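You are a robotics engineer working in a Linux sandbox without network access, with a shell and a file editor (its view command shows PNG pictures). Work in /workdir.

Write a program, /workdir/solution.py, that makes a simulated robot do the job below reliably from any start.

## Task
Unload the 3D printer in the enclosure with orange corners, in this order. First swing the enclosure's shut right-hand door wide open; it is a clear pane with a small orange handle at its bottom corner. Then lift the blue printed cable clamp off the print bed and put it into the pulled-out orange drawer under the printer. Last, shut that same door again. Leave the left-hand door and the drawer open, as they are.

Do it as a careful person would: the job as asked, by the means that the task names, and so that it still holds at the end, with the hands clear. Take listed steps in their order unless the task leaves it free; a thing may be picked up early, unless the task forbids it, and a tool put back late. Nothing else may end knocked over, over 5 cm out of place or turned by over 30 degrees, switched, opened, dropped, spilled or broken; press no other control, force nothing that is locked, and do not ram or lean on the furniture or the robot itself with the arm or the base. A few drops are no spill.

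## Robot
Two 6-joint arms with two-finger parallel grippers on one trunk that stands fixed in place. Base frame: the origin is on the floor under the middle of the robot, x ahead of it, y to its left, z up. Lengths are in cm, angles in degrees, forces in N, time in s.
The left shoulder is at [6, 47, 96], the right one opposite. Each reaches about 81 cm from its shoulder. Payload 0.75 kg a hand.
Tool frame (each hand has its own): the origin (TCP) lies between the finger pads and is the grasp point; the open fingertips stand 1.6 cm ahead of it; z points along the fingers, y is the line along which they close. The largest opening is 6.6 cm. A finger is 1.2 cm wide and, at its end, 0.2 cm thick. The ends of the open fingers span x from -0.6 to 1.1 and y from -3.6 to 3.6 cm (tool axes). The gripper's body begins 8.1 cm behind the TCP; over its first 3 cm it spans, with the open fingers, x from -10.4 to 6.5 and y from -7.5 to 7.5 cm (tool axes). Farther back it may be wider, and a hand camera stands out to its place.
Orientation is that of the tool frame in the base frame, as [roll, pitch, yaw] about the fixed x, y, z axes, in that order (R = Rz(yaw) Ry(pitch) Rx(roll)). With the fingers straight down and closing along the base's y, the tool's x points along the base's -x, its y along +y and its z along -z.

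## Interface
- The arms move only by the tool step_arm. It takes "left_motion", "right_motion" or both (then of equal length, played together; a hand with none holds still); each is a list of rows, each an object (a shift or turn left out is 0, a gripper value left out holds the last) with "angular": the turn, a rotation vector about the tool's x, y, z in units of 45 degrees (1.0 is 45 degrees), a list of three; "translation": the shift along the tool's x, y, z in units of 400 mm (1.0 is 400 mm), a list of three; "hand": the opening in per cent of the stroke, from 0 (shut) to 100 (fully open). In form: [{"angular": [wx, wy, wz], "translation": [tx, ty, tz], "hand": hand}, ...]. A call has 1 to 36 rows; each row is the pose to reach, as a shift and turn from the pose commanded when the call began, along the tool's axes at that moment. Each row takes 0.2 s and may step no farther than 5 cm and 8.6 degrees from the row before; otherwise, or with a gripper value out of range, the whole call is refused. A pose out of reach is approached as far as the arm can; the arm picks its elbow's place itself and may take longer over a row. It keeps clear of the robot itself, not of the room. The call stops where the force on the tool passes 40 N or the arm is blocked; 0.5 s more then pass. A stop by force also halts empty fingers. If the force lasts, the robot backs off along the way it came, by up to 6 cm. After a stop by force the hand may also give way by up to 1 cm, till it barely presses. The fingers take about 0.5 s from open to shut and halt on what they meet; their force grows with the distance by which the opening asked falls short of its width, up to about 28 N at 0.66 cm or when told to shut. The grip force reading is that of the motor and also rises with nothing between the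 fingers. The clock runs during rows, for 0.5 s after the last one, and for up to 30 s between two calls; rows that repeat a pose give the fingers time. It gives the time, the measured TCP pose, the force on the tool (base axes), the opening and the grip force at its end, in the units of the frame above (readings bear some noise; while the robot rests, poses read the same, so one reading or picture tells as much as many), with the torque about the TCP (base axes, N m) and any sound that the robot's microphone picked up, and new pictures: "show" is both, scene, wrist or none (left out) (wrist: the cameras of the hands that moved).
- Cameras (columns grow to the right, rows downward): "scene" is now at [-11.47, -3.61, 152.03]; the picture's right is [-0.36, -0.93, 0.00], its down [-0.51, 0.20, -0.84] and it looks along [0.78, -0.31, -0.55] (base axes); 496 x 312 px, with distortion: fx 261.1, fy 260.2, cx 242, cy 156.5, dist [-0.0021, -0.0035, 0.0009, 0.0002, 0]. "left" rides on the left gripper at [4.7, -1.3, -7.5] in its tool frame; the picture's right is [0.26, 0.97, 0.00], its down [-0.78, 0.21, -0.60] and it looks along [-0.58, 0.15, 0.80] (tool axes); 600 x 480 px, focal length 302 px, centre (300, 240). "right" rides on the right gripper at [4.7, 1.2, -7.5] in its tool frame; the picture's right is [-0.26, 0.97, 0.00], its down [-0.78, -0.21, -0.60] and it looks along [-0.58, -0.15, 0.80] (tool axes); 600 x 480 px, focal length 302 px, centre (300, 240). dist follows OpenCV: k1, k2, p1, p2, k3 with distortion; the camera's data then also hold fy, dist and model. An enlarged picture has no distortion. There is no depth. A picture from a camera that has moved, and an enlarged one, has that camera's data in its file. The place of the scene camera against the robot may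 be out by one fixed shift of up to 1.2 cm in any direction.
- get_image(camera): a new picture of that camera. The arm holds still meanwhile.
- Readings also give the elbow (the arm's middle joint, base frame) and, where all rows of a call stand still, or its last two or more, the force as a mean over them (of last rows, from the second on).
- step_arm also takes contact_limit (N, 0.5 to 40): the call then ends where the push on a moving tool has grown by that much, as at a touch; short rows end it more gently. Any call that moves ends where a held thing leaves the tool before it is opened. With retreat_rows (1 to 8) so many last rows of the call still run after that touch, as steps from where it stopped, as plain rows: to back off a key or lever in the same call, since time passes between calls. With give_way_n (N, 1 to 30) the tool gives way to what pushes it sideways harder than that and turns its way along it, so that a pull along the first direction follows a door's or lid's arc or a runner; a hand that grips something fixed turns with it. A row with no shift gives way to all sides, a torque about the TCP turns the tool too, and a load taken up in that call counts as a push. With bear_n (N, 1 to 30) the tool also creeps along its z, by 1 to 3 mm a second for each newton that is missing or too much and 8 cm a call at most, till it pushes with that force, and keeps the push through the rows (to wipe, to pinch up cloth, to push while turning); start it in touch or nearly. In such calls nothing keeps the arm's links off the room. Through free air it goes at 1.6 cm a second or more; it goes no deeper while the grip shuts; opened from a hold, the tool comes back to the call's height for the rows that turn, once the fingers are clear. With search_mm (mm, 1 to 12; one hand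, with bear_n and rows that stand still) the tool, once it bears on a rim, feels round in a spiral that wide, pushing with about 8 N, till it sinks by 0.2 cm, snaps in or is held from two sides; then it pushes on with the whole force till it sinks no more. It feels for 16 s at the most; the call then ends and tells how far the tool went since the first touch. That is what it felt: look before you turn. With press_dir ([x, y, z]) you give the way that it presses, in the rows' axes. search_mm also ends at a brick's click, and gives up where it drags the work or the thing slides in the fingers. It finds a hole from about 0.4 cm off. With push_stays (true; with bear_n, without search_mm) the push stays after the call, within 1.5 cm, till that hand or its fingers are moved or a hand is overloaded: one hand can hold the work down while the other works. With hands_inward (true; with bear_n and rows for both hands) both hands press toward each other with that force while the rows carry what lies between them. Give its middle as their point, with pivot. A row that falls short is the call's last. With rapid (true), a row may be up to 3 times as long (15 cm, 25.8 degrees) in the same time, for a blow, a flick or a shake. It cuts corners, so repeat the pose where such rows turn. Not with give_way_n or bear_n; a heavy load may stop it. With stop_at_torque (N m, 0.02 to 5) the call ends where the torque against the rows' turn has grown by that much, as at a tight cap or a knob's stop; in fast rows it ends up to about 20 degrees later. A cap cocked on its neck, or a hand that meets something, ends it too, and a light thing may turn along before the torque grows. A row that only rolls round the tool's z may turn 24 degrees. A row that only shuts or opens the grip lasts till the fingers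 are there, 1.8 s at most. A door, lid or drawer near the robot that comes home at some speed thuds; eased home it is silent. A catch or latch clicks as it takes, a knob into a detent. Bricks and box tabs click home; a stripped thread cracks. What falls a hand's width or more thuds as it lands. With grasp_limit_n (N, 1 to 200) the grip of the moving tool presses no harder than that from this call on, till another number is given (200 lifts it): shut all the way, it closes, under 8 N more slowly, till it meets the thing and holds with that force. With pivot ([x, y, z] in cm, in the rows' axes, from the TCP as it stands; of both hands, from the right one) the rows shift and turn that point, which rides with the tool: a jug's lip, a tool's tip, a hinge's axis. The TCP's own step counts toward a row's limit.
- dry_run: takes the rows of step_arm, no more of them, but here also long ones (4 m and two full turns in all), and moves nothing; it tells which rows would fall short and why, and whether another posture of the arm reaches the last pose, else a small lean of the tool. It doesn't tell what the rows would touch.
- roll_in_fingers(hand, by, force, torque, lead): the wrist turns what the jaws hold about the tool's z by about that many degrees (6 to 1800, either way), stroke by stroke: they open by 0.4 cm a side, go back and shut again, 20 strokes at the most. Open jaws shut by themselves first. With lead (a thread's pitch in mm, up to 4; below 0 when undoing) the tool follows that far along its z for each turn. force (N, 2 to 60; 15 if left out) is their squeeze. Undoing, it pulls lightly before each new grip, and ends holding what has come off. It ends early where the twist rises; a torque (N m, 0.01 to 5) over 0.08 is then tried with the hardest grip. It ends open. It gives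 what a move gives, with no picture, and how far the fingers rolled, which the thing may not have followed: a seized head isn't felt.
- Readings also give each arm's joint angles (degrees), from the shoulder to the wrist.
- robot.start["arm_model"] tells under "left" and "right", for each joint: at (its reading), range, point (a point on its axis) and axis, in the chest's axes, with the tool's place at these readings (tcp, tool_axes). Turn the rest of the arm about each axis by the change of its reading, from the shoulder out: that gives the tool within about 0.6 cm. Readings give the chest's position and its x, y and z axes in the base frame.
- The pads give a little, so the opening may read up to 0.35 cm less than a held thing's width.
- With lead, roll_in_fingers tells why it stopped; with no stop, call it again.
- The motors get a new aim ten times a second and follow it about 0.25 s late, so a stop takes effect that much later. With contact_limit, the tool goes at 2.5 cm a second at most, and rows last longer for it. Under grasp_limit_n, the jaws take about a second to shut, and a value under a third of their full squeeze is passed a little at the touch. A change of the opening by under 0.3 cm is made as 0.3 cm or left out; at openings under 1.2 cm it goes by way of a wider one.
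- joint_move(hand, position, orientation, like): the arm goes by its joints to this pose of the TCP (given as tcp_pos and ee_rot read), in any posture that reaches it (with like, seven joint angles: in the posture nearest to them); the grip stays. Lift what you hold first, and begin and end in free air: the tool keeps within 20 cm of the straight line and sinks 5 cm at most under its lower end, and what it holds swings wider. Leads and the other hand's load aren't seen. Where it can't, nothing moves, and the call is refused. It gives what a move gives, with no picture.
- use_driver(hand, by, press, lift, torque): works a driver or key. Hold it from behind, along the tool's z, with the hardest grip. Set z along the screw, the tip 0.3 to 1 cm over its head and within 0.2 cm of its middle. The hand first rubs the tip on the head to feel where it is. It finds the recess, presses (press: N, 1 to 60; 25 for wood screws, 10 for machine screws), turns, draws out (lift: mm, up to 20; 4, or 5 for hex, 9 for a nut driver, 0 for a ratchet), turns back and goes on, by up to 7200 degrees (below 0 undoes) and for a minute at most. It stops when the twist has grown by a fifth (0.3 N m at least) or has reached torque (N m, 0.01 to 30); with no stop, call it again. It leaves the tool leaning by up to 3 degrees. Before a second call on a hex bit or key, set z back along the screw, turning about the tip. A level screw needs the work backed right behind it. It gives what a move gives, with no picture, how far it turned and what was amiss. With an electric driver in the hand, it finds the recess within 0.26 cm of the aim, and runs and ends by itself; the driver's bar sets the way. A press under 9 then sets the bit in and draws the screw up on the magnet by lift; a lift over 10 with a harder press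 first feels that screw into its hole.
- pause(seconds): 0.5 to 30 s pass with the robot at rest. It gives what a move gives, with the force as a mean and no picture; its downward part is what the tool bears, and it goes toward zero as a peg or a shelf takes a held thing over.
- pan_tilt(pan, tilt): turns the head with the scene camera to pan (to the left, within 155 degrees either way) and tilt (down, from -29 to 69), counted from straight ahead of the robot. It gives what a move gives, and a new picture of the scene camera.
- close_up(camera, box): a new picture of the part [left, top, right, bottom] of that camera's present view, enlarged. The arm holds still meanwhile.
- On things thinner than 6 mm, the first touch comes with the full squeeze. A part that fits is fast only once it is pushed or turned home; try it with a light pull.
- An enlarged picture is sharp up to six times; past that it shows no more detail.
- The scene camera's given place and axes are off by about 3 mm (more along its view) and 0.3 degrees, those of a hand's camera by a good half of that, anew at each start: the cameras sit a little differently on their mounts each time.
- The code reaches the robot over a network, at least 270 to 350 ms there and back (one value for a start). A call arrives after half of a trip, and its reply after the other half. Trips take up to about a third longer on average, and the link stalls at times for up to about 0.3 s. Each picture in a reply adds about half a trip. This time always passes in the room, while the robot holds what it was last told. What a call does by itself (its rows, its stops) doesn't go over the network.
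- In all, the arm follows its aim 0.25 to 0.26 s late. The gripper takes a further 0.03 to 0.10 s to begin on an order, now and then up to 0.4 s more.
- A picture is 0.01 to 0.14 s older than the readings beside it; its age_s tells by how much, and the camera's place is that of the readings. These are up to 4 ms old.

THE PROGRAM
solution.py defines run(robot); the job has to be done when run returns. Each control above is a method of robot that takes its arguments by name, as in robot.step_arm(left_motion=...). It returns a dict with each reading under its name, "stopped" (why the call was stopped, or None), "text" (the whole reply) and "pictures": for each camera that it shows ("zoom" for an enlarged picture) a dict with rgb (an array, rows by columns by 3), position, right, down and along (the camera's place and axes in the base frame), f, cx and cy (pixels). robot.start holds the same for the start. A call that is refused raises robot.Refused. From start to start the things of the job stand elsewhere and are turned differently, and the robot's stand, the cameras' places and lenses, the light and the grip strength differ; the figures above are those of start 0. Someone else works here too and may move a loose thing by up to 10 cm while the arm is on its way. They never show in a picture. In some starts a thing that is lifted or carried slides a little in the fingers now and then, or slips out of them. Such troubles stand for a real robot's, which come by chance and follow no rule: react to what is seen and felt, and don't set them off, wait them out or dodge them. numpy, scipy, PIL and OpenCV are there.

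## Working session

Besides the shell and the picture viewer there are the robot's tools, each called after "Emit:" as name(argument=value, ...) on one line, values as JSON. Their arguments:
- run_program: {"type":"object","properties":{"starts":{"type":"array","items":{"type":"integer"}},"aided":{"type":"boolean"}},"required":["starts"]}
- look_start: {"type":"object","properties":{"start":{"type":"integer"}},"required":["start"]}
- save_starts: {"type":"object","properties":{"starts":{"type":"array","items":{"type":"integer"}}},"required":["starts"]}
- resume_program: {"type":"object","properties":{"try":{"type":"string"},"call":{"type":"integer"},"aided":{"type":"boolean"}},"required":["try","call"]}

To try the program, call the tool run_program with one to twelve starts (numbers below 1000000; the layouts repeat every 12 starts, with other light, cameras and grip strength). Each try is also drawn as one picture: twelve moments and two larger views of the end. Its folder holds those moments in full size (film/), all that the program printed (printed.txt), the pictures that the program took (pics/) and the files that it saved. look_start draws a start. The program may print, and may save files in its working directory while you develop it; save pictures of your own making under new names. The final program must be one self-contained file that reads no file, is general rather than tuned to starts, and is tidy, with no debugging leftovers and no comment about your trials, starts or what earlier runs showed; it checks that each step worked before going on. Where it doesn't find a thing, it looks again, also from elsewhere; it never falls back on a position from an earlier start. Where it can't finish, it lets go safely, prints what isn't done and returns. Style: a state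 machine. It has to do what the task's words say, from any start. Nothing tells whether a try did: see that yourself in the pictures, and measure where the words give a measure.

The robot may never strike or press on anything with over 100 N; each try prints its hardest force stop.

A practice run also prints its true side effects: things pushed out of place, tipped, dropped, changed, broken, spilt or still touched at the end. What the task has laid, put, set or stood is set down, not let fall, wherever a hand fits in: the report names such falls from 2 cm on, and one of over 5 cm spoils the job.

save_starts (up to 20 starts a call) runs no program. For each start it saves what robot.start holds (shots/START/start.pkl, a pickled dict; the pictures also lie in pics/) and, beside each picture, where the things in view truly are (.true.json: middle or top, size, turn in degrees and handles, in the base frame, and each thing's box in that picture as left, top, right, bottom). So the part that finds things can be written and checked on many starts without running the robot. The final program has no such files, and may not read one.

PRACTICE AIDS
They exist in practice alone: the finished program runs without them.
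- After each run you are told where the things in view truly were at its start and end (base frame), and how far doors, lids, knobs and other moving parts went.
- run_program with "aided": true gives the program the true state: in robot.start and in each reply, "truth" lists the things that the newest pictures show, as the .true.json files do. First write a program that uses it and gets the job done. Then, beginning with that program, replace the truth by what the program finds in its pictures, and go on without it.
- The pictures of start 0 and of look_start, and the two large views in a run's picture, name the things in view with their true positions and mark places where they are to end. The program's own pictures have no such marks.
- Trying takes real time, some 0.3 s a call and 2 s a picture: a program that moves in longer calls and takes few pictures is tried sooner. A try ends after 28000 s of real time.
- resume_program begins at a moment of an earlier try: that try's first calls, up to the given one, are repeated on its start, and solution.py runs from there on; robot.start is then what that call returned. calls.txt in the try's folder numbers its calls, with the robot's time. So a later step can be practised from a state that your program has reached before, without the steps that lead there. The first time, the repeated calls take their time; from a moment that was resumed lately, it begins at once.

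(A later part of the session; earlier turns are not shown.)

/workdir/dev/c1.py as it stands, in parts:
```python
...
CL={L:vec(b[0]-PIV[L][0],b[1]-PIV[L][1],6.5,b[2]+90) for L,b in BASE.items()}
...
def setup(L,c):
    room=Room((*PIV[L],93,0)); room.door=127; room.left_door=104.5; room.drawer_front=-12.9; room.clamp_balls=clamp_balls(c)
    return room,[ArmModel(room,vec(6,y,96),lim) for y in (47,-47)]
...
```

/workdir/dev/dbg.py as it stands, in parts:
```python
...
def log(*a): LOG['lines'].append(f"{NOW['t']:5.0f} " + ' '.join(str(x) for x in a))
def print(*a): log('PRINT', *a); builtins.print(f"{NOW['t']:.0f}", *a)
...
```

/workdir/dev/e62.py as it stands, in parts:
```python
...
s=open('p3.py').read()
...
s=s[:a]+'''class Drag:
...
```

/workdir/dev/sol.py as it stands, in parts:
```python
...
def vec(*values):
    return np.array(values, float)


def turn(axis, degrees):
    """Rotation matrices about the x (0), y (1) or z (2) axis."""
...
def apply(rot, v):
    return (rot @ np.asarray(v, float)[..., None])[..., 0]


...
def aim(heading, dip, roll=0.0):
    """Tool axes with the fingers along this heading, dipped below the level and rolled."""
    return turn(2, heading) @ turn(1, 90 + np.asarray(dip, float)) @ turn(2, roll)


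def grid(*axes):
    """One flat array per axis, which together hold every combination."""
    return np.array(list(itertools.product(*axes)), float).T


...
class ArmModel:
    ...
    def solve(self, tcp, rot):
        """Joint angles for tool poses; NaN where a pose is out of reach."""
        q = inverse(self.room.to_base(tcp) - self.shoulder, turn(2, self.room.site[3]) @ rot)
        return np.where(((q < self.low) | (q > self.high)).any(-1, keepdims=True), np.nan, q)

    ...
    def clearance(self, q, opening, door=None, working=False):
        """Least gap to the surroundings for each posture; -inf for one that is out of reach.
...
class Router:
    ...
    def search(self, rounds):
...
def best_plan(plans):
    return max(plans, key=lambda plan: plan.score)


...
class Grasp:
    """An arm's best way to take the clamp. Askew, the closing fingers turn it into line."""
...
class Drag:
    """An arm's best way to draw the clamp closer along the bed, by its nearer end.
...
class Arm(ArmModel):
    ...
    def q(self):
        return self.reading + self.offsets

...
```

Emit:
run_program(starts=[362,367,368,377,379,380])

```text
start 362: the program ran to its end; ended at 355 s after 126 calls; force stops 0; side effects: none; picture: runs/061_start362/film.png
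truly, at the start (base frame, cm): orange enclosure right door middle [49.4, -8.9, 114.6], turned to 0.0 degrees (shut 0.0, open 130.0); blue cable clamp middle [58.0, 8.4, 100.5], turned -108.0 degrees; orange tool drawer middle [45.3, -7.4, 84.0], slid to 13.0 (shut 0.0, open 16.0); orange enclosure left door middle [39.1, 27.4, 114.6], turned to 105.0 degrees (shut 0.0, open 130.0); orange enclosure power button middle [49.0, 27.7, 97.9], slid to -0.0 (shut 0.0, open 0.3); black enclosure left door middle [44.3, -51.1, 123.0], turned to 99.0 degrees (shut 0.0, open 130.0); hex key middle [41.0, -7.2, 83.3], turned -86.0 degrees; stubby screwdriver middle [47.5, -7.2, 84.7], turned -95.0 degrees; orange enclosure printer dial middle [52.7, 8.4, 96.9], turned to -50.0 degrees (shut -50.0, open 50.0); black enclosure power button middle [53.6, -50.0, 102.6], slid to -0.0 (shut 0.0, open 0.3); pink nozzle label middle [56.4, -47.4, 136.6], turned -90.0 degrees; textured steel sheet middle [65.2, -0.1, 99.5], turned -90.0 degrees; orange enclosure print bed middle [66.0, -0.1, 98.9], slid to -15.0 (shut -15.0, open 5.0)
truly, at the end (base frame, cm): orange enclosure right door middle [49.4, -8.9, 114.6], turned to -0.0 degrees (shut 0.0, open 130.0); blue cable clamp middle [43.5, -3.9, 84.0], turned -25.0 degrees; orange tool drawer middle [45.3, -7.4, 84.0], slid to 12.99 (shut 0.0, open 16.0); black enclosure left door middle [44.3, -51.1, 123.0], turned to 99.0 degrees (shut 0.0, open 130.0); orange enclosure left door middle [39.1, 27.4, 114.6], turned to 105.0 degrees (shut 0.0, open 130.0); black enclosure power button middle [53.6, -50.0, 102.6], slid to -0.0 (shut 0.0, open 0.3); orange enclosure power button middle [49.0, 27.7, 97.9], slid to -0.0 (shut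 0.0, open 0.3)
truly, parts that move: orange enclosure right door turns from 0 (shut) to 130 (open) degrees: 0 at the start, 0 to 129.7 on the way, -0 at the end; orange tool drawer slides from 0 (shut) to 160 (open) mm: 130 at the start, 129.9 to 130 on the way, 129.9 at the end; orange enclosure left door turns from 0 (shut) to 130 (open) degrees: 105 at the start, 105 to 105 on the way, 105 at the end; orange enclosure power button slides from 0 (shut) to 3 (open) mm: -0 at the start, -0 to -0 on the way, -0 at the end; black enclosure left door turns from 0 (shut) to 130 (open) degrees: 99 at the start, 99 to 99 on the way, 99 at the end; orange enclosure printer dial turns from -50 (shut) to 50 (open) degrees: -50 at the start, -50 to -50 on the way, -50 at the end; black enclosure power button slides from 0 (shut) to 3 (open) mm: -0 at the start, -0 to -0 on the way, -0 at the end; orange enclosure print bed slides from -150 (shut) to 50 (open) mm: -150 at the start, -150 to -149.9 on the way, -149.9 at the end
128 Setback in PICK_CLAMP: the clamp is no longer where it was
354 Done: the clamp is in the drawer and the door is shut.

start 367: the program ran to its end; ended at 402 s after 130 calls; force stops 0; side effects: none; picture: runs/061_start367/film.png
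truly, at the start (base frame, cm): orange enclosure right door middle [49.4, 1.1, 114.6], turned to 0.0 degrees (shut 0.0, open 130.0); blue cable clamp middle [60.2, 11.7, 100.5], turned 26.0 degrees; orange tool drawer middle [45.3, 2.6, 84.0], slid to 13.0 (shut 0.0, open 16.0); orange enclosure left door middle [39.1, 37.4, 114.6], turned to 105.0 degrees (shut 0.0, open 130.0); orange enclosure printer dial middle [52.7, 18.4, 96.9], turned to -50.0 degrees (shut -50.0, open 50.0); orange enclosure printer stop key middle [52.1, 6.2, 95.8], slid to -0.0 (shut 0.0, open 0.2); orange enclosure printer start key middle [53.6, 6.2, 97.4], slid to -0.0 (shut 0.0, open 0.2); black enclosure left door middle [44.3, -41.1, 123.0], turned to 99.0 degrees (shut 0.0, open 130.0); hex key middle [41.0, 2.8, 83.3], turned -86.0 degrees; orange enclosure power button middle [49.0, 37.7, 97.9], slid to -0.0 (shut 0.0, open 0.3); stubby screwdriver middle [47.5, 2.8, 84.7], turned -95.0 degrees; black enclosure power button middle [53.6, -40.0, 102.6], slid to -0.0 (shut 0.0, open 0.3); textured steel sheet middle [65.2, 9.9, 99.5], turned -90.0 degrees; orange enclosure print bed middle [66.0, 9.9, 98.9], slid to -15.0 (shut -15.0, open 5.0); pink nozzle label middle [56.4, -37.4, 136.6], turned -90.0 degrees
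truly, at the end (base frame, cm): orange enclosure right door middle [49.4, 1.1, 114.6], turned to -0.0 degrees (shut 0.0, open 130.0); blue cable clamp middle [43.0, 2.7, 84.0], turned 12.0 degrees; orange tool drawer middle [45.2, 2.6, 84.0], slid to 13.11 (shut 0.0, open 16.0); orange enclosure left door middle [39.1, 37.4, 114.6], turned to 105.0 degrees (shut 0.0, open 130.0); black enclosure left door middle [44.3, -41.1, 123.0], turned to 99.0 degrees (shut 0.0, open 130.0); orange enclosure power button middle [49.0, 37.7, 97.9], slid to -0.0 (shut 0.0, open 0.3); black enclosure power button middle [53.6, -40.0, 102.6], slid to -0.0 (shut 0.0, open 0.3); black enclosure printer dial middle [56.8, -59.8, 101.4], turned to -50.0 degrees (shut -50.0, open 50.0); pink nozzle label middle [56.4, -37.4, 136.6], turned -90.0 degrees
truly, parts that move: orange enclosure right door turns from 0 (shut) to 130 (open) degrees: 0 at the start, 0 to 125.9 on the way, -0 at the end; orange tool drawer slides from 0 (shut) to 160 (open) mm: 130 at the start, 130 to 131.1 on the way, 131.1 at the end; orange enclosure left door turns from 0 (shut) to 130 (open) degrees: 105 at the start, 105 to 105 on the way, 105 at the end; orange enclosure printer dial turns from -50 (shut) to 50 (open) degrees: -50 at the start, -50 to -50 on the way, -50 at the end; orange enclosure printer stop key slides from 0 (shut) to 2 (open) mm: -0 at the start, -0 to -0 on the way, -0 at the end; orange enclosure printer start key slides from 0 (shut) to 2 (open) mm: -0 at the start, -0 to -0 on the way, -0 at the end; black enclosure left door turns from 0 (shut) to 130 (open) degrees: 99 at the start, 99 to 99 on the way, 99 at the end; orange enclosure power button slides from 0 (shut) to 3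 (open) mm: -0 at the start, -0 to -0 on the way, -0 at the end
402 Done: the clamp is in the drawer and the door is shut.

start 368: the program ran to its end; ended at 227 s after 93 calls; force stops 0; side effects: none; picture: runs/061_start368/film.png
truly, at the start (base frame, cm): orange enclosure right door middle [44.4, -13.9, 114.6], turned to 0.0 degrees (shut 0.0, open 130.0); blue cable clamp middle [58.7, -0.5, 100.5], turned 58.0 degrees; orange tool drawer middle [40.3, -12.4, 84.0], slid to 13.0 (shut 0.0, open 16.0); orange enclosure left door middle [34.1, 22.4, 114.6], turned to 105.0 degrees (shut 0.0, open 130.0); orange enclosure printer start key middle [48.6, -8.8, 97.4], slid to -0.0 (shut 0.0, open 0.2); orange enclosure power button middle [44.0, 22.7, 97.9], slid to -0.0 (shut 0.0, open 0.3); hex key middle [36.0, -12.2, 83.3], turned -86.0 degrees; stubby screwdriver middle [42.5, -12.2, 84.7], turned -95.0 degrees; black enclosure left door middle [39.3, -56.1, 123.0], turned to 99.0 degrees (shut 0.0, open 130.0); orange enclosure printer dial middle [47.7, 3.4, 96.9], turned to -50.0 degrees (shut -50.0, open 50.0); textured steel sheet middle [60.2, -5.1, 99.5], turned -90.0 degrees; orange enclosure print bed middle [61.0, -5.1, 98.9], slid to -15.0 (shut -15.0, open 5.0); black enclosure power button middle [48.6, -55.0, 102.6], slid to -0.0 (shut 0.0, open 0.3); pink nozzle label middle [51.4, -52.4, 136.6], turned -90.0 degrees; filament feed tube middle [70.3, -20.2, 129.8]; orange enclosure print head middle [70.8, -12.8, 125.2], slid to 7.8 (shut -11.0, open 11.0)
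truly, at the end (base frame, cm): orange enclosure right door middle [36.2, -31.4, 114.6], turned to 129.5 degrees (shut 0.0, open 130.0); blue cable clamp middle [68.0, 5.1, 100.5], turned 96.0 degrees; orange tool drawer middle [40.3, -12.4, 84.0], slid to 13.0 (shut 0.0, open 16.0); black enclosure left door middle [39.3, -56.1, 123.0], turned to 99.0 degrees (shut 0.0, open 130.0); orange enclosure left door middle [34.1, 22.4, 114.6], turned to 105.0 degrees (shut 0.0, open 130.0); black enclosure power button middle [48.6, -55.0, 102.6], slid to -0.0 (shut 0.0, open 0.3); orange enclosure power button middle [44.0, 22.7, 97.9], slid to -0.0 (shut 0.0, open 0.3); black enclosure printer dial middle [51.8, -74.8, 101.4], turned to -50.0 degrees (shut -50.0, open 50.0); print spatula middle [52.3, -51.1, 85.2], turned -90.0 degrees
truly, parts that move: orange enclosure right door turns from 0 (shut) to 130 (open) degrees: 0 at the start, 0 to 129.5 on the way, 129.5 at the end; orange tool drawer slides from 0 (shut) to 160 (open) mm: 130 at the start, 130 to 130 on the way, 130 at the end; orange enclosure left door turns from 0 (shut) to 130 (open) degrees: 105 at the start, 105 to 105 on the way, 105 at the end; orange enclosure printer start key slides from 0 (shut) to 2 (open) mm: -0 at the start, -0 to -0 on the way, -0 at the end; orange enclosure power button slides from 0 (shut) to 3 (open) mm: -0 at the start, -0 to -0 on the way, -0 at the end; black enclosure left door turns from 0 (shut) to 130 (open) degrees: 99 at the start, 99 to 99 on the way, 99 at the end; orange enclosure printer dial turns from -50 (shut) to 50 (open) degrees: -50 at the start, -50 to -50 on the way, -50 at the end; orange enclosure print bed slides from -150 (shut) to 50 (open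) mm: -150 at the start, -150 to -150 on the way, -150 at the end
185 Setback in PICK_CLAMP: the clamp is no longer where it was
203 Setback in DRAG_CLAMP: neither hand can get at the clamp
203 Setback in DRAG_CLAMP: neither hand can get at the clamp
203 Setback in DRAG_CLAMP: neither hand can get at the clamp
203 Setback in DRAG_CLAMP: neither hand can get at the clamp
203 Setback in DRAG_CLAMP: neither hand can get at the clamp
203 Setback in DRAG_CLAMP: neither hand can get at the clamp
203 Not done: stowing the clamp, shutting the door

start 377: the program ran to its end; ended at 282 s after 99 calls; force stops 0; side effects: none; picture: runs/061_start377/film.png
truly, at the start (base frame, cm): orange enclosure right door middle [49.4, -8.9, 114.6], turned to 0.0 degrees (shut 0.0, open 130.0); blue cable clamp middle [55.9, 6.4, 100.5], turned -127.0 degrees; orange tool drawer middle [45.3, -7.4, 84.0], slid to 13.0 (shut 0.0, open 16.0); orange enclosure left door middle [39.1, 27.4, 114.6], turned to 105.0 degrees (shut 0.0, open 130.0); orange enclosure power button middle [49.0, 27.7, 97.9], slid to -0.0 (shut 0.0, open 0.3); black enclosure left door middle [44.3, -51.1, 123.0], turned to 99.0 degrees (shut 0.0, open 130.0); hex key middle [41.0, -7.2, 83.3], turned -86.0 degrees; stubby screwdriver middle [47.5, -7.2, 84.7], turned -95.0 degrees; black enclosure power button middle [53.6, -50.0, 102.6], slid to -0.0 (shut 0.0, open 0.3); pink nozzle label middle [56.4, -47.4, 136.6], turned -90.0 degrees; orange enclosure printer dial middle [52.7, 8.4, 96.9], turned to -50.0 degrees (shut -50.0, open 50.0)
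truly, at the end (base frame, cm): orange enclosure right door middle [49.4, -8.9, 114.6], turned to -0.0 degrees (shut 0.0, open 130.0); blue cable clamp middle [43.3, -7.0, 84.0], turned -155.0 degrees; orange tool drawer middle [45.2, -7.4, 84.0], slid to 13.17 (shut 0.0, open 16.0); black enclosure left door middle [44.3, -51.1, 123.0], turned to 99.0 degrees (shut 0.0, open 130.0); orange enclosure left door middle [39.1, 27.4, 114.6], turned to 105.0 degrees (shut 0.0, open 130.0); black enclosure power button middle [53.6, -50.0, 102.6], slid to -0.0 (shut 0.0, open 0.3); orange enclosure power button middle [49.0, 27.7, 97.9], slid to -0.0 (shut 0.0, open 0.3); pink nozzle label middle [56.4, -47.4, 136.6], turned -90.0 degrees; black enclosure printer dial middle [56.8, -69.8, 101.4], turned to -50.0 degrees (shut -50.0, open 50.0)
truly, parts that move: orange enclosure right door turns from 0 (shut) to 130 (open) degrees: 0 at the start, 0 to 127.6 on the way, -0 at the end; orange tool drawer slides from 0 (shut) to 160 (open) mm: 130 at the start, 130 to 131.7 on the way, 131.7 at the end; orange enclosure left door turns from 0 (shut) to 130 (open) degrees: 105 at the start, 105 to 105 on the way, 105 at the end; orange enclosure power button slides from 0 (shut) to 3 (open) mm: -0 at the start, -0 to -0 on the way, -0 at the end; black enclosure left door turns from 0 (shut) to 130 (open) degrees: 99 at the start, 99 to 99 on the way, 99 at the end; black enclosure power button slides from 0 (shut) to 3 (open) mm: -0 at the start, -0 to -0 on the way, -0 at the end; orange enclosure printer dial turns from -50 (shut) to 50 (open) degrees: -50 at the start, -50 to -50 on the way, -50 at the end; black enclosure printer dial turns from -50 (shut) to 50 (open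) degrees: -50 at the start, -50 to -50 on the way, -50 at the end
281 Done: the clamp is in the drawer and the door is shut.

start 379: the program ran to its end; ended at 376 s after 116 calls; force stops 0; side effects: none; picture: runs/061_start379/film.png
truly, at the start (base frame, cm): orange enclosure right door middle [49.4, 1.1, 114.6], turned to 0.0 degrees (shut 0.0, open 130.0); blue cable clamp middle [60.2, 11.7, 100.5], turned 26.0 degrees; orange tool drawer middle [45.3, 2.6, 84.0], slid to 13.0 (shut 0.0, open 16.0); orange enclosure left door middle [39.1, 37.4, 114.6], turned to 105.0 degrees (shut 0.0, open 130.0); orange enclosure printer stop key middle [52.1, 6.2, 95.8], slid to -0.0 (shut 0.0, open 0.2); orange enclosure printer dial middle [52.7, 18.4, 96.9], turned to -50.0 degrees (shut -50.0, open 50.0); orange enclosure printer start key middle [53.6, 6.2, 97.4], slid to -0.0 (shut 0.0, open 0.2); black enclosure left door middle [44.3, -41.1, 123.0], turned to 99.0 degrees (shut 0.0, open 130.0); hex key middle [41.0, 2.8, 83.3], turned -86.0 degrees; stubby screwdriver middle [47.5, 2.8, 84.7], turned -95.0 degrees; orange enclosure power button middle [49.0, 37.7, 97.9], slid to -0.0 (shut 0.0, open 0.3); black enclosure power button middle [53.6, -40.0, 102.6], slid to -0.0 (shut 0.0, open 0.3); textured steel sheet middle [65.2, 9.9, 99.5], turned -90.0 degrees; orange enclosure print bed middle [66.0, 9.9, 98.9], slid to -15.0 (shut -15.0, open 5.0); pink nozzle label middle [56.4, -37.4, 136.6], turned -90.0 degrees
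truly, at the end (base frame, cm): orange enclosure right door middle [49.4, 1.1, 114.6], turned to -0.0 degrees (shut 0.0, open 130.0); blue cable clamp middle [42.7, 2.8, 84.0], turned 16.0 degrees; orange tool drawer middle [45.1, 2.6, 84.0], slid to 13.23 (shut 0.0, open 16.0); orange enclosure left door middle [39.1, 37.4, 114.6], turned to 105.0 degrees (shut 0.0, open 130.0); black enclosure left door middle [44.3, -41.1, 123.0], turned to 99.0 degrees (shut 0.0, open 130.0); orange enclosure power button middle [49.0, 37.7, 97.9], slid to -0.0 (shut 0.0, open 0.3); black enclosure power button middle [53.6, -40.0, 102.6], slid to -0.0 (shut 0.0, open 0.3); black enclosure printer dial middle [56.9, -59.8, 101.4], turned to -50.0 degrees (shut -50.0, open 50.0); pink nozzle label middle [56.4, -37.4, 136.6], turned -90.0 degrees
truly, parts that move: orange enclosure right door turns from 0 (shut) to 130 (open) degrees: 0 at the start, 0 to 126.7 on the way, -0 at the end; orange tool drawer slides from 0 (shut) to 160 (open) mm: 130 at the start, 130 to 132.3 on the way, 132.3 at the end; orange enclosure left door turns from 0 (shut) to 130 (open) degrees: 105 at the start, 105 to 105 on the way, 105 at the end; orange enclosure printer stop key slides from 0 (shut) to 2 (open) mm: -0 at the start, -0 to -0 on the way, -0 at the end; orange enclosure printer dial turns from -50 (shut) to 50 (open) degrees: -50 at the start, -50 to -50 on the way, -50 at the end; orange enclosure printer start key slides from 0 (shut) to 2 (open) mm: -0 at the start, -0 to -0 on the way, -0 at the end; black enclosure left door turns from 0 (shut) to 130 (open) degrees: 99 at the start, 99 to 99 on the way, 99 at the end; orange enclosure power button slides from 0 (shut) to 3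 (open) mm: -0 at the start, -0 to -0 on the way, -0 at the end
375 Done: the clamp is in the drawer and the door is shut.

start 380: the program ran to its end; ended at 378 s after 115 calls; force stops 0; side effects: none; picture: runs/061_start380/film.png
truly, at the start (base frame, cm): orange enclosure right door middle [44.4, -13.9, 114.6], turned to 0.0 degrees (shut 0.0, open 130.0); blue cable clamp middle [58.7, -0.5, 100.5], turned 58.0 degrees; orange tool drawer middle [40.3, -12.4, 84.0], slid to 13.0 (shut 0.0, open 16.0); orange enclosure left door middle [34.1, 22.4, 114.6], turned to 105.0 degrees (shut 0.0, open 130.0); black enclosure left door middle [39.3, -56.1, 123.0], turned to 99.0 degrees (shut 0.0, open 130.0); pink nozzle label middle [51.4, -52.4, 136.6], turned -90.0 degrees; black enclosure power button middle [48.6, -55.0, 102.6], slid to -0.0 (shut 0.0, open 0.3); orange enclosure power button middle [44.0, 22.7, 97.9], slid to -0.0 (shut 0.0, open 0.3); hex key middle [36.0, -12.2, 83.3], turned -86.0 degrees; filament feed tube middle [70.3, -20.2, 129.8]; stubby screwdriver middle [42.5, -12.2, 84.7], turned -95.0 degrees; orange enclosure print head middle [70.8, -12.8, 125.2], slid to 7.8 (shut -11.0, open 11.0); textured steel sheet middle [60.2, -5.1, 99.5], turned -90.0 degrees
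truly, at the end (base frame, cm): orange enclosure right door middle [44.4, -13.9, 114.6], turned to 0.0 degrees (shut 0.0, open 130.0); blue cable clamp middle [38.0, -11.4, 84.0], turned 17.0 degrees; orange tool drawer middle [40.2, -12.4, 84.0], slid to 13.08 (shut 0.0, open 16.0); black enclosure left door middle [39.3, -56.1, 123.0], turned to 99.0 degrees (shut 0.0, open 130.0); orange enclosure left door middle [34.1, 22.4, 114.6], turned to 105.0 degrees (shut 0.0, open 130.0); black enclosure power button middle [48.6, -55.0, 102.6], slid to -0.0 (shut 0.0, open 0.3); orange enclosure power button middle [44.0, 22.7, 97.9], slid to -0.0 (shut 0.0, open 0.3); black enclosure printer dial middle [51.9, -74.8, 101.4], turned to -50.0 degrees (shut -50.0, open 50.0); print spatula middle [52.3, -51.1, 85.2], turned -90.0 degrees
truly, parts that move: orange enclosure right door turns from 0 (shut) to 130 (open) degrees: 0 at the start, 0 to 130 on the way, 0 at the end; orange tool drawer slides from 0 (shut) to 160 (open) mm: 130 at the start, 130 to 130.8 on the way, 130.8 at the end; orange enclosure left door turns from 0 (shut) to 130 (open) degrees: 105 at the start, 105 to 105 on the way, 105 at the end; black enclosure left door turns from 0 (shut) to 130 (open) degrees: 99 at the start, 99 to 99 on the way, 99 at the end; black enclosure power button slides from 0 (shut) to 3 (open) mm: -0 at the start, -0 to -0 on the way, -0 at the end; orange enclosure power button slides from 0 (shut) to 3 (open) mm: -0 at the start, -0 to -0 on the way, -0 at the end; orange enclosure print head slides from -110 (shut) to 110 (open) mm: 78 at the start, 78 to 78 on the way, 78 at the end; black enclosure printer dial turns from -50 (shut) to 50 (open) degrees: -50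 at the start, -50 to -50 on the way, -50 at the end
140 Setback in PICK_CLAMP: the clamp is no longer where it was
377 Done: the clamp is in the drawer and the door is shut.
```

```bash
cd /workdir; python dev/c15.py | grep '^061' | sort -s -k1,1; grep -hE -B1 -A1 'grip (2\.[67]|3\.1)' runs/061_start367/log.txt | cut -c1-130
```

```text
061_start362 op 2.7 skew 28 dip 32 w 2.72 dx 0.5 dy 0.5 turn 19
061_start362 op 3.1 skew 44 dip 30 w 3.14 dx 0.9 dy 0.8 turn 22
061_start367 op 2.7 skew 28 dip 38 w 2.74 dx 0.7 dy 0.3 turn 16
061_start367 op 2.7 skew 28 dip 52 w 2.58 dx 0.7 dy 0.6 turn 20
061_start367 op 3.1 skew 40 dip 40 w 3.14 dx 0.8 dy -0.3 turn 17
061_start368 op 3.1 skew 48 dip 40 w 3.05 dx 1.5 dy 1.2 turn 39
061_start377 op 2.7 skew 28 dip 42 w 2.73 dx 0.8 dy 0.4 turn 16
061_start379 op 3.1 skew 40 dip 52 w 3.1 dx 1.2 dy 0.1 turn 27
061_start379 op 3.1 skew 44 dip 38 w 3.1 dx 1.0 dy -0.8 turn 18
061_start380 op 2.6 skew 16 dip 40 w 2.57 dx 0.0 dy 0.3 turn 8
   47   calib site [49.92 -9.84 92.92 -0.27] off [-0.06 -0.07  0.02 -1.13  0.29  0.18] mount [-0.12  0.06  0.29 -0.05 -0.04 -0.01]
   49   grip 2.6 -> 2.6 
   51   r p=[-3.06 21.    0.68] miss=[-0.21  0.09 -0.32] e=49 up=1 trim=[-0.13 -0.01 -0.32] F=[-13. -24.   3.] w=2.58 T
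--
  148   l p=[ 9.33 23.57  8.67] miss=[-0.1  -0.   -0.04] e=76 up=1 trim=[-0.05 -0.08  0.19] F=[-3.  3.  4.] w=6.6 T
  151   grip 3.1 -> 3.14 
  153   grip 6.6 -> 6.6 
--
  198   l p=[ 9.63 23.02  8.79] miss=[-0.06 -0.01  0.08] e=76 up=1 trim=[-0.02 -0.06  0.05] F=[ 2. -3.  7.] w=6.6 T
  202   grip 2.7 -> 2.74 
  204   grip 6.6 -> 6.6 
--
  241   l p=[10.29 22.51  8.55] miss=[-0.02 -0.04 -0.01] e=48 up=1 trim=[-0.05 -0.07 -0.1 ] F=[ 1. -2.  6.] w=6.6 T
  245   grip 2.7 -> 2.58 
  247   grip 6.6 -> 6.57 
--
  288   l p=[10.69 22.68  8.73] miss=[ 0.02 -0.04  0.02] e=48 up=1 trim=[-0.08 -0.07 -0.02] F=[ 0. -2.  6.] w=5.57 T
  292   grip 2.6 -> 2.67 
  293   grip 0 -> 2.43 
```

```bash
cd /workdir/dev; grep -hE '  clamp |PRINT Setback in PICK' ../runs/0[3-6]*/log.txt >/dev/null; cat > c16.py <<'E'
import glob,re,numpy as np
num=lambda s: np.array([float(x) for x in s.split()])
for f in sorted(glob.glob('/workdir/runs/0[2-9]*/log.txt')):
    head=None; first=False; moved=False; n=0
    for l in open(f):
        if '== FIND_CLAMP' in l: first=True
        if '== PICK_CLAMP' in l: n+=1
        m=re.search(r'  clamp \[.*?\] -> \[(.*?)\]',l)
        if m and first:
            p=num(m[1]); first=False
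            if moved: d=p-head; print(f.split('/')[-2],'L',int(f.split('/')[-2].split('start')[1])%12,'visit',n,head[:2].round(1),'->',p[:2].round(1),'d %.1f dir %.0f'%(np.hypot(*d[:2]),np.degrees(np.arctan2(d[1],d[0]))))
            head=p; moved=False
        if 'no longer where' in l: moved=True
E
python c16.py
cat > c17.py <<'E'
from c1 import *
def top(arm,c):
    px,py,head,dip,roll=grid((-2.7,2.7),(-.88,.88),range(-60,61,4),range(10,41,2),range(-40,41,10))
    tip=c[:3]+np.c_[px,py,0*px+1.83]@turn(2,c[3]).T
    rot=aim(head,dip,roll); q=arm.solve(tip-apply(rot,vec(1.1,0,1.3)),rot)
    g=arm.clearance(q,0.0,working=True); k=g.argmax()
    return g[k],head[k],dip[k],roll[k],q[k,2]
def two(x):
    L,c=x; room,arms=setup(L,c)
    if np.isfinite(best_plan(Grasp(a,c) for a in arms).score) or np.isfinite(best_plan(Drag(a,c) for a in arms).score): return None
    return f'{L:2d} {c[0]:5.1f} {c[1]:5.1f} {c[3]:5.0f} '+' | '.join('%s gap %4.1f head %3.0f dip %2.0f roll %3.0f e %3.0f'%(n,*top(a,c)) for n,a in zip('LR',arms))
def cases2():
    rng=np.random.default_rng(2); out=[]
    TURNED={2:(.5,.4,14),5:(.8,.4,18),7:(1.2,0,25),8:(1.3,.8,30)}
    for L in (0,2,3,5,6,7,8,11):
        for k in range(40):
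            b=CL[L].copy()
            if k%3==0 and L in TURNED: b[[0,1,3]]+=TURNED[L]
            while True:
                a=rng.uniform(0,6.28); c=b+rng.uniform(5,10)*vec(np.cos(a),np.sin(a),0,0)
                if 6<c[0]<27 and 9<c[1]<30: break
            out.append((L,c))
    return out+[(8,vec(23.6,29.7,6.5,6)),(2,vec(16.67,28.38,6.5,162.9))]
if __name__=='__main__':
    R=[o for o in Pool(2).map(two,cases2()) if o]; print(len(R),'of 480'); print('\n'.join(R))
E
python c17.py
```

```text
023_start24 L 0 visit 1 [ 8.6 23.6] -> [ 9.9 18.1] d 5.7 dir -77
023_start32 L 8 visit 1 [14.2 24.1] -> [20.  27.3] d 6.6 dir 29
029_start117 L 9 visit 1 [14.5 16.3] -> [22.1 13.1] d 8.2 dir -23
029_start124 L 4 visit 1 [17.2 28.1] -> [ 9.  22.9] d 9.7 dir -147
030_start205 L 1 visit 1 [13.9 12.7] -> [21.3 14.2] d 7.6 dir 11
030_start215 L 11 visit 1 [14.3 21.9] -> [22.  19.9] d 7.9 dir -14
030_start216 L 0 visit 1 [ 8.5 23.8] -> [12.5 19. ] d 6.2 dir -50
030_start216 L 0 visit 2 [12.5 19. ] -> [12.5 19. ] d 0.0 dir 0
032_start221 L 5 visit 1 [ 6.5 26.1] -> [13.4 18.9] d 10.0 dir -46
032_start248 L 8 visit 2 [14.5 25.5] -> [ 9.9 16.9] d 9.7 dir -118
033_start221 L 5 visit 1 [ 6.5 26.1] -> [10.8 19.8] d 7.6 dir -55
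033_start264 L 0 visit 1 [ 8.5 23.8] -> [10.7 14.2] d 9.9 dir -77
033_start265 L 1 visit 1 [13.9 12.7] -> [17.9 21.8] d 9.9 dir 66
034_start273 L 9 visit 1 [14.6 16.3] -> [21.1 12.9] d 7.4 dir -27
034_start276 L 0 visit 1 [ 8.6 23.8] -> [13.6 26.2] d 5.7 dir 26
035_start283 L 7 visit 1 [10.8 21.3] -> [ 8.6 12. ] d 9.5 dir -103
035_start287 L 11 visit 1 [14.2 21.9] -> [22.2 18. ] d 8.9 dir -26
035_start289 L 1 visit 1 [13.9 12.7] -> [20.5 10.9] d 6.8 dir -15
036_start293 L 5 visit 1 [ 6.4 26.1] -> [12.6 19.1] d 9.3 dir -49
043_start297 L 9 visit 1 [14.5 16.3] -> [22.  10.7] d 9.4 dir -37
043_start300 L 0 visit 1 [ 8.5 23.8] -> [14.5 17.4] d 8.7 dir -47
043_start301 L 1 visit 1 [13.8 12.7] -> [20.1 14.4] d 6.5 dir 15
044_start211 L 7 visit 1 [10.9 21.3] -> [13.3 14.3] d 7.4 dir -71
044_start302 L 2 visit 1 [ 8.5 28.1] -> [ 9.6 21.2] d 7.0 dir -81
044_start305 L 5 visit 1 [ 6.4 26.1] -> [ 9.8 22.3] d 5.1 dir -48
045_start307 L 7 visit 1 [10.8 21.3] -> [14.6 26. ] d 6.0 dir 51
045_start309 L 9 visit 1 [14.5 16.3] -> [19.9 11. ] d 7.5 dir -44
045_start314 L 2 visit 1 [ 8.5 28.1] -> [16.7 28.4] d 8.2 dir 2
056_start324 L 0 visit 2 [ 8.9 27.9] -> [11.8 20.5] d 7.9 dir -69
056_start329 L 5 visit 2 [ 8.8 27.5] -> [13.  22.6] d 6.4 dir -49
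059_start341 L 5 visit 2 [ 6.8 26.1] -> [ 9.  17.7] d 8.7 dir -75
060_start365 L 5 visit 1 [ 6.4 26.2] -> [12.8 21.4] d 7.9 dir -37
061_start362 L 2 visit 1 [ 8.6 28. ] -> [12.5 21.2] d 7.8 dir -60
061_start368 L 8 visit 2 [15.8 25.3] -> [23.4 29.8] d 8.8 dir 30
061_start380 L 8 visit 1 [14.4 24.2] -> [15.2 14.7] d 9.5 dir -85
24 of 480
 0  16.8  22.0   -15 L gap  0.4 head -16 dip 18 roll -30 e  39 | R gap  0.0 head  32 dip 14 roll  30 e  24
 0  15.9  18.2   -15 L gap  0.2 head -16 dip 12 roll -20 e  30 | R gap  2.1 head  24 dip 26 roll  20 e  22
 0  17.7  24.8   -15 L gap  0.4 head  -8 dip 18 roll -30 e  39 | R gap -inf head -60 dip 10 roll -40 e nan
 0  16.6  19.7   -15 L gap  0.2 head -24 dip 16 roll -30 e  39 | R gap  1.4 head  32 dip 22 roll  30 e  23
 0  17.7  24.3   -15 L gap  0.2 head -16 dip 16 roll -30 e  42 | R gap -inf head -60 dip 10 roll -40 e nan
 0  16.9  18.4   -15 L gap -0.3 head -20 dip 12 roll -30 e  32 | R gap  1.8 head  28 dip 24 roll  30 e  22
 0  16.2  18.4   -15 L gap  0.1 head -20 dip 10 roll -20 e  30 | R gap  2.1 head  28 dip 26 roll  30 e  22
 0  16.6  22.5   -15 L gap  0.6 head -20 dip 18 roll -30 e  41 | R gap -0.3 head  28 dip 10 roll  20 e  26
 0  16.5  22.4   -15 L gap  0.6 head -20 dip 18 roll -30 e  41 | R gap  0.0 head  36 dip 14 roll  30 e  25
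 0  15.6  19.1   -15 L gap  0.6 head -16 dip 14 roll -20 e  27 | R gap  2.3 head  28 dip 26 roll  20 e  22
 2  15.7  27.2    -4 L gap  0.3 head   0 dip 14 roll -40 e  68 | R gap  0.9 head  32 dip 20 roll  30 e  22
 2  18.4  27.3   -18 L gap -1.0 head  -4 dip 12 roll -40 e  63 | R gap -inf head -60 dip 10 roll -40 e nan
 2  15.3  27.9    -4 L gap  0.5 head   0 dip 14 roll -40 e  71 | R gap  0.9 head  36 dip 20 roll  30 e  24
 2  15.2  28.9   -18 L gap  0.5 head   0 dip 16 roll -40 e  71 | R gap  0.2 head  40 dip 16 roll  30 e  22
 2  17.4  23.5    -4 L gap -0.8 head -12 dip 12 roll -30 e  64 | R gap  1.3 head  28 dip 22 roll  30 e  32
 5  17.0  26.5   -19 L gap -0.5 head  -8 dip 12 roll -30 e  68 | R gap  0.2 head  36 dip 16 roll  30 e  26
 5  15.9  28.9   -19 L gap  0.3 head   0 dip 14 roll -40 e  70 | R gap -0.5 head  40 dip 12 roll  30 e  25
 6  19.4  13.6    24 L gap  0.6 head -16 dip 18 roll -30 e  24 | R gap  0.9 head  16 dip 20 roll  30 e  39
 6  19.2  22.3    24 L gap  0.6 head   4 dip 20 roll -30 e  26 | R gap -inf head -60 dip 10 roll -40 e nan
 6  18.4  15.0    24 L gap  0.8 head -12 dip 24 roll -40 e  23 | R gap  1.1 head  20 dip 22 roll  30 e  38
 8  23.7  25.9   148 L gap -3.0 head -48 dip 22 roll  40 e  50 | R gap  1.3 head  24 dip 22 roll  30 e  26
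 8  25.2  25.6   178 L gap -3.1 head -48 dip 24 roll   0 e  26 | R gap  0.9 head  20 dip 20 roll  30 e  28
 8  23.6  29.7     6 L gap -3.0 head -40 dip 30 roll -30 e  45 | R gap  0.9 head  32 dip 20 roll  30 e  22
 2  16.7  28.4   163 L gap -0.1 head   0 dip 16 roll -40 e  65 | R gap -1.6 head  36 dip 10 roll  40 e  26
```

```bash
cd /workdir/dev; ls; cat build.sh; wc -l p?.py; ls /workdir | head -30
```

```text
ba.pkl
bak1
bak2
bak3
build.sh
c1.py
c10.py
c11.py
c12.py
c13.py
c14.py
c15.py
c16.py
c17.py
c2.py
c3.py
c4.py
c5.py
c6.py
c7.py
c8.py
c9.py
d1.py
d2.py
d3.py
d4.py
dbg.py
e1.py
e2.py
e3.py
e4.py
e5.py
e50.py
e51.py
e52.py
e6.py
e60.py
e61.py
e62.py
e63.py
e64.py
e65.py
e7.py
e70.py
e71.py
e72.py
ed.py
f1.py
fits.pkl
force.py
g0.py
g1.py
g2.py
g3.py
g4.py
g5.py
g6.py
grips.py
h1.py
h2.py
h3.py
h4.py
lib.py
mk.sh
model.py
old_p1.py
old_p5.py
p1.py
p2.py
p3.py
p4.py
p5.py
p6.py
r1.py
r2.py
r3.py
r4.py
r5.py
s1.py
s2.py
s3.py
s4.py
s5.py
sheet.py
show.py
sol.py
sol_a.py
sol_b.py
sol_old.py
t1.py
t10.py
t11.py
t12.py
t13.py
t14.py
t15.py
t16.py
t17.py
t2.py
t3.py
t4.py
t5.py
t6.py
t7.py
t8.py
t9.py
v1.py
v2.py
v3.py
v4.py
vis.py
x_drag.py
x_elbow.py
x_resume.py
x_seat.py
#!/bin/bash
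cd /workdir/dev; cat $(ls p[1-9].py) > sol.py; cat sol.py "$@" > ../solution.py
  293 p1.py
  423 p2.py
  331 p3.py
  303 p4.py
  126 p5.py
  326 p6.py
 1802 total
dev
pics
runs
shots
solution.py
start0
tmp
```

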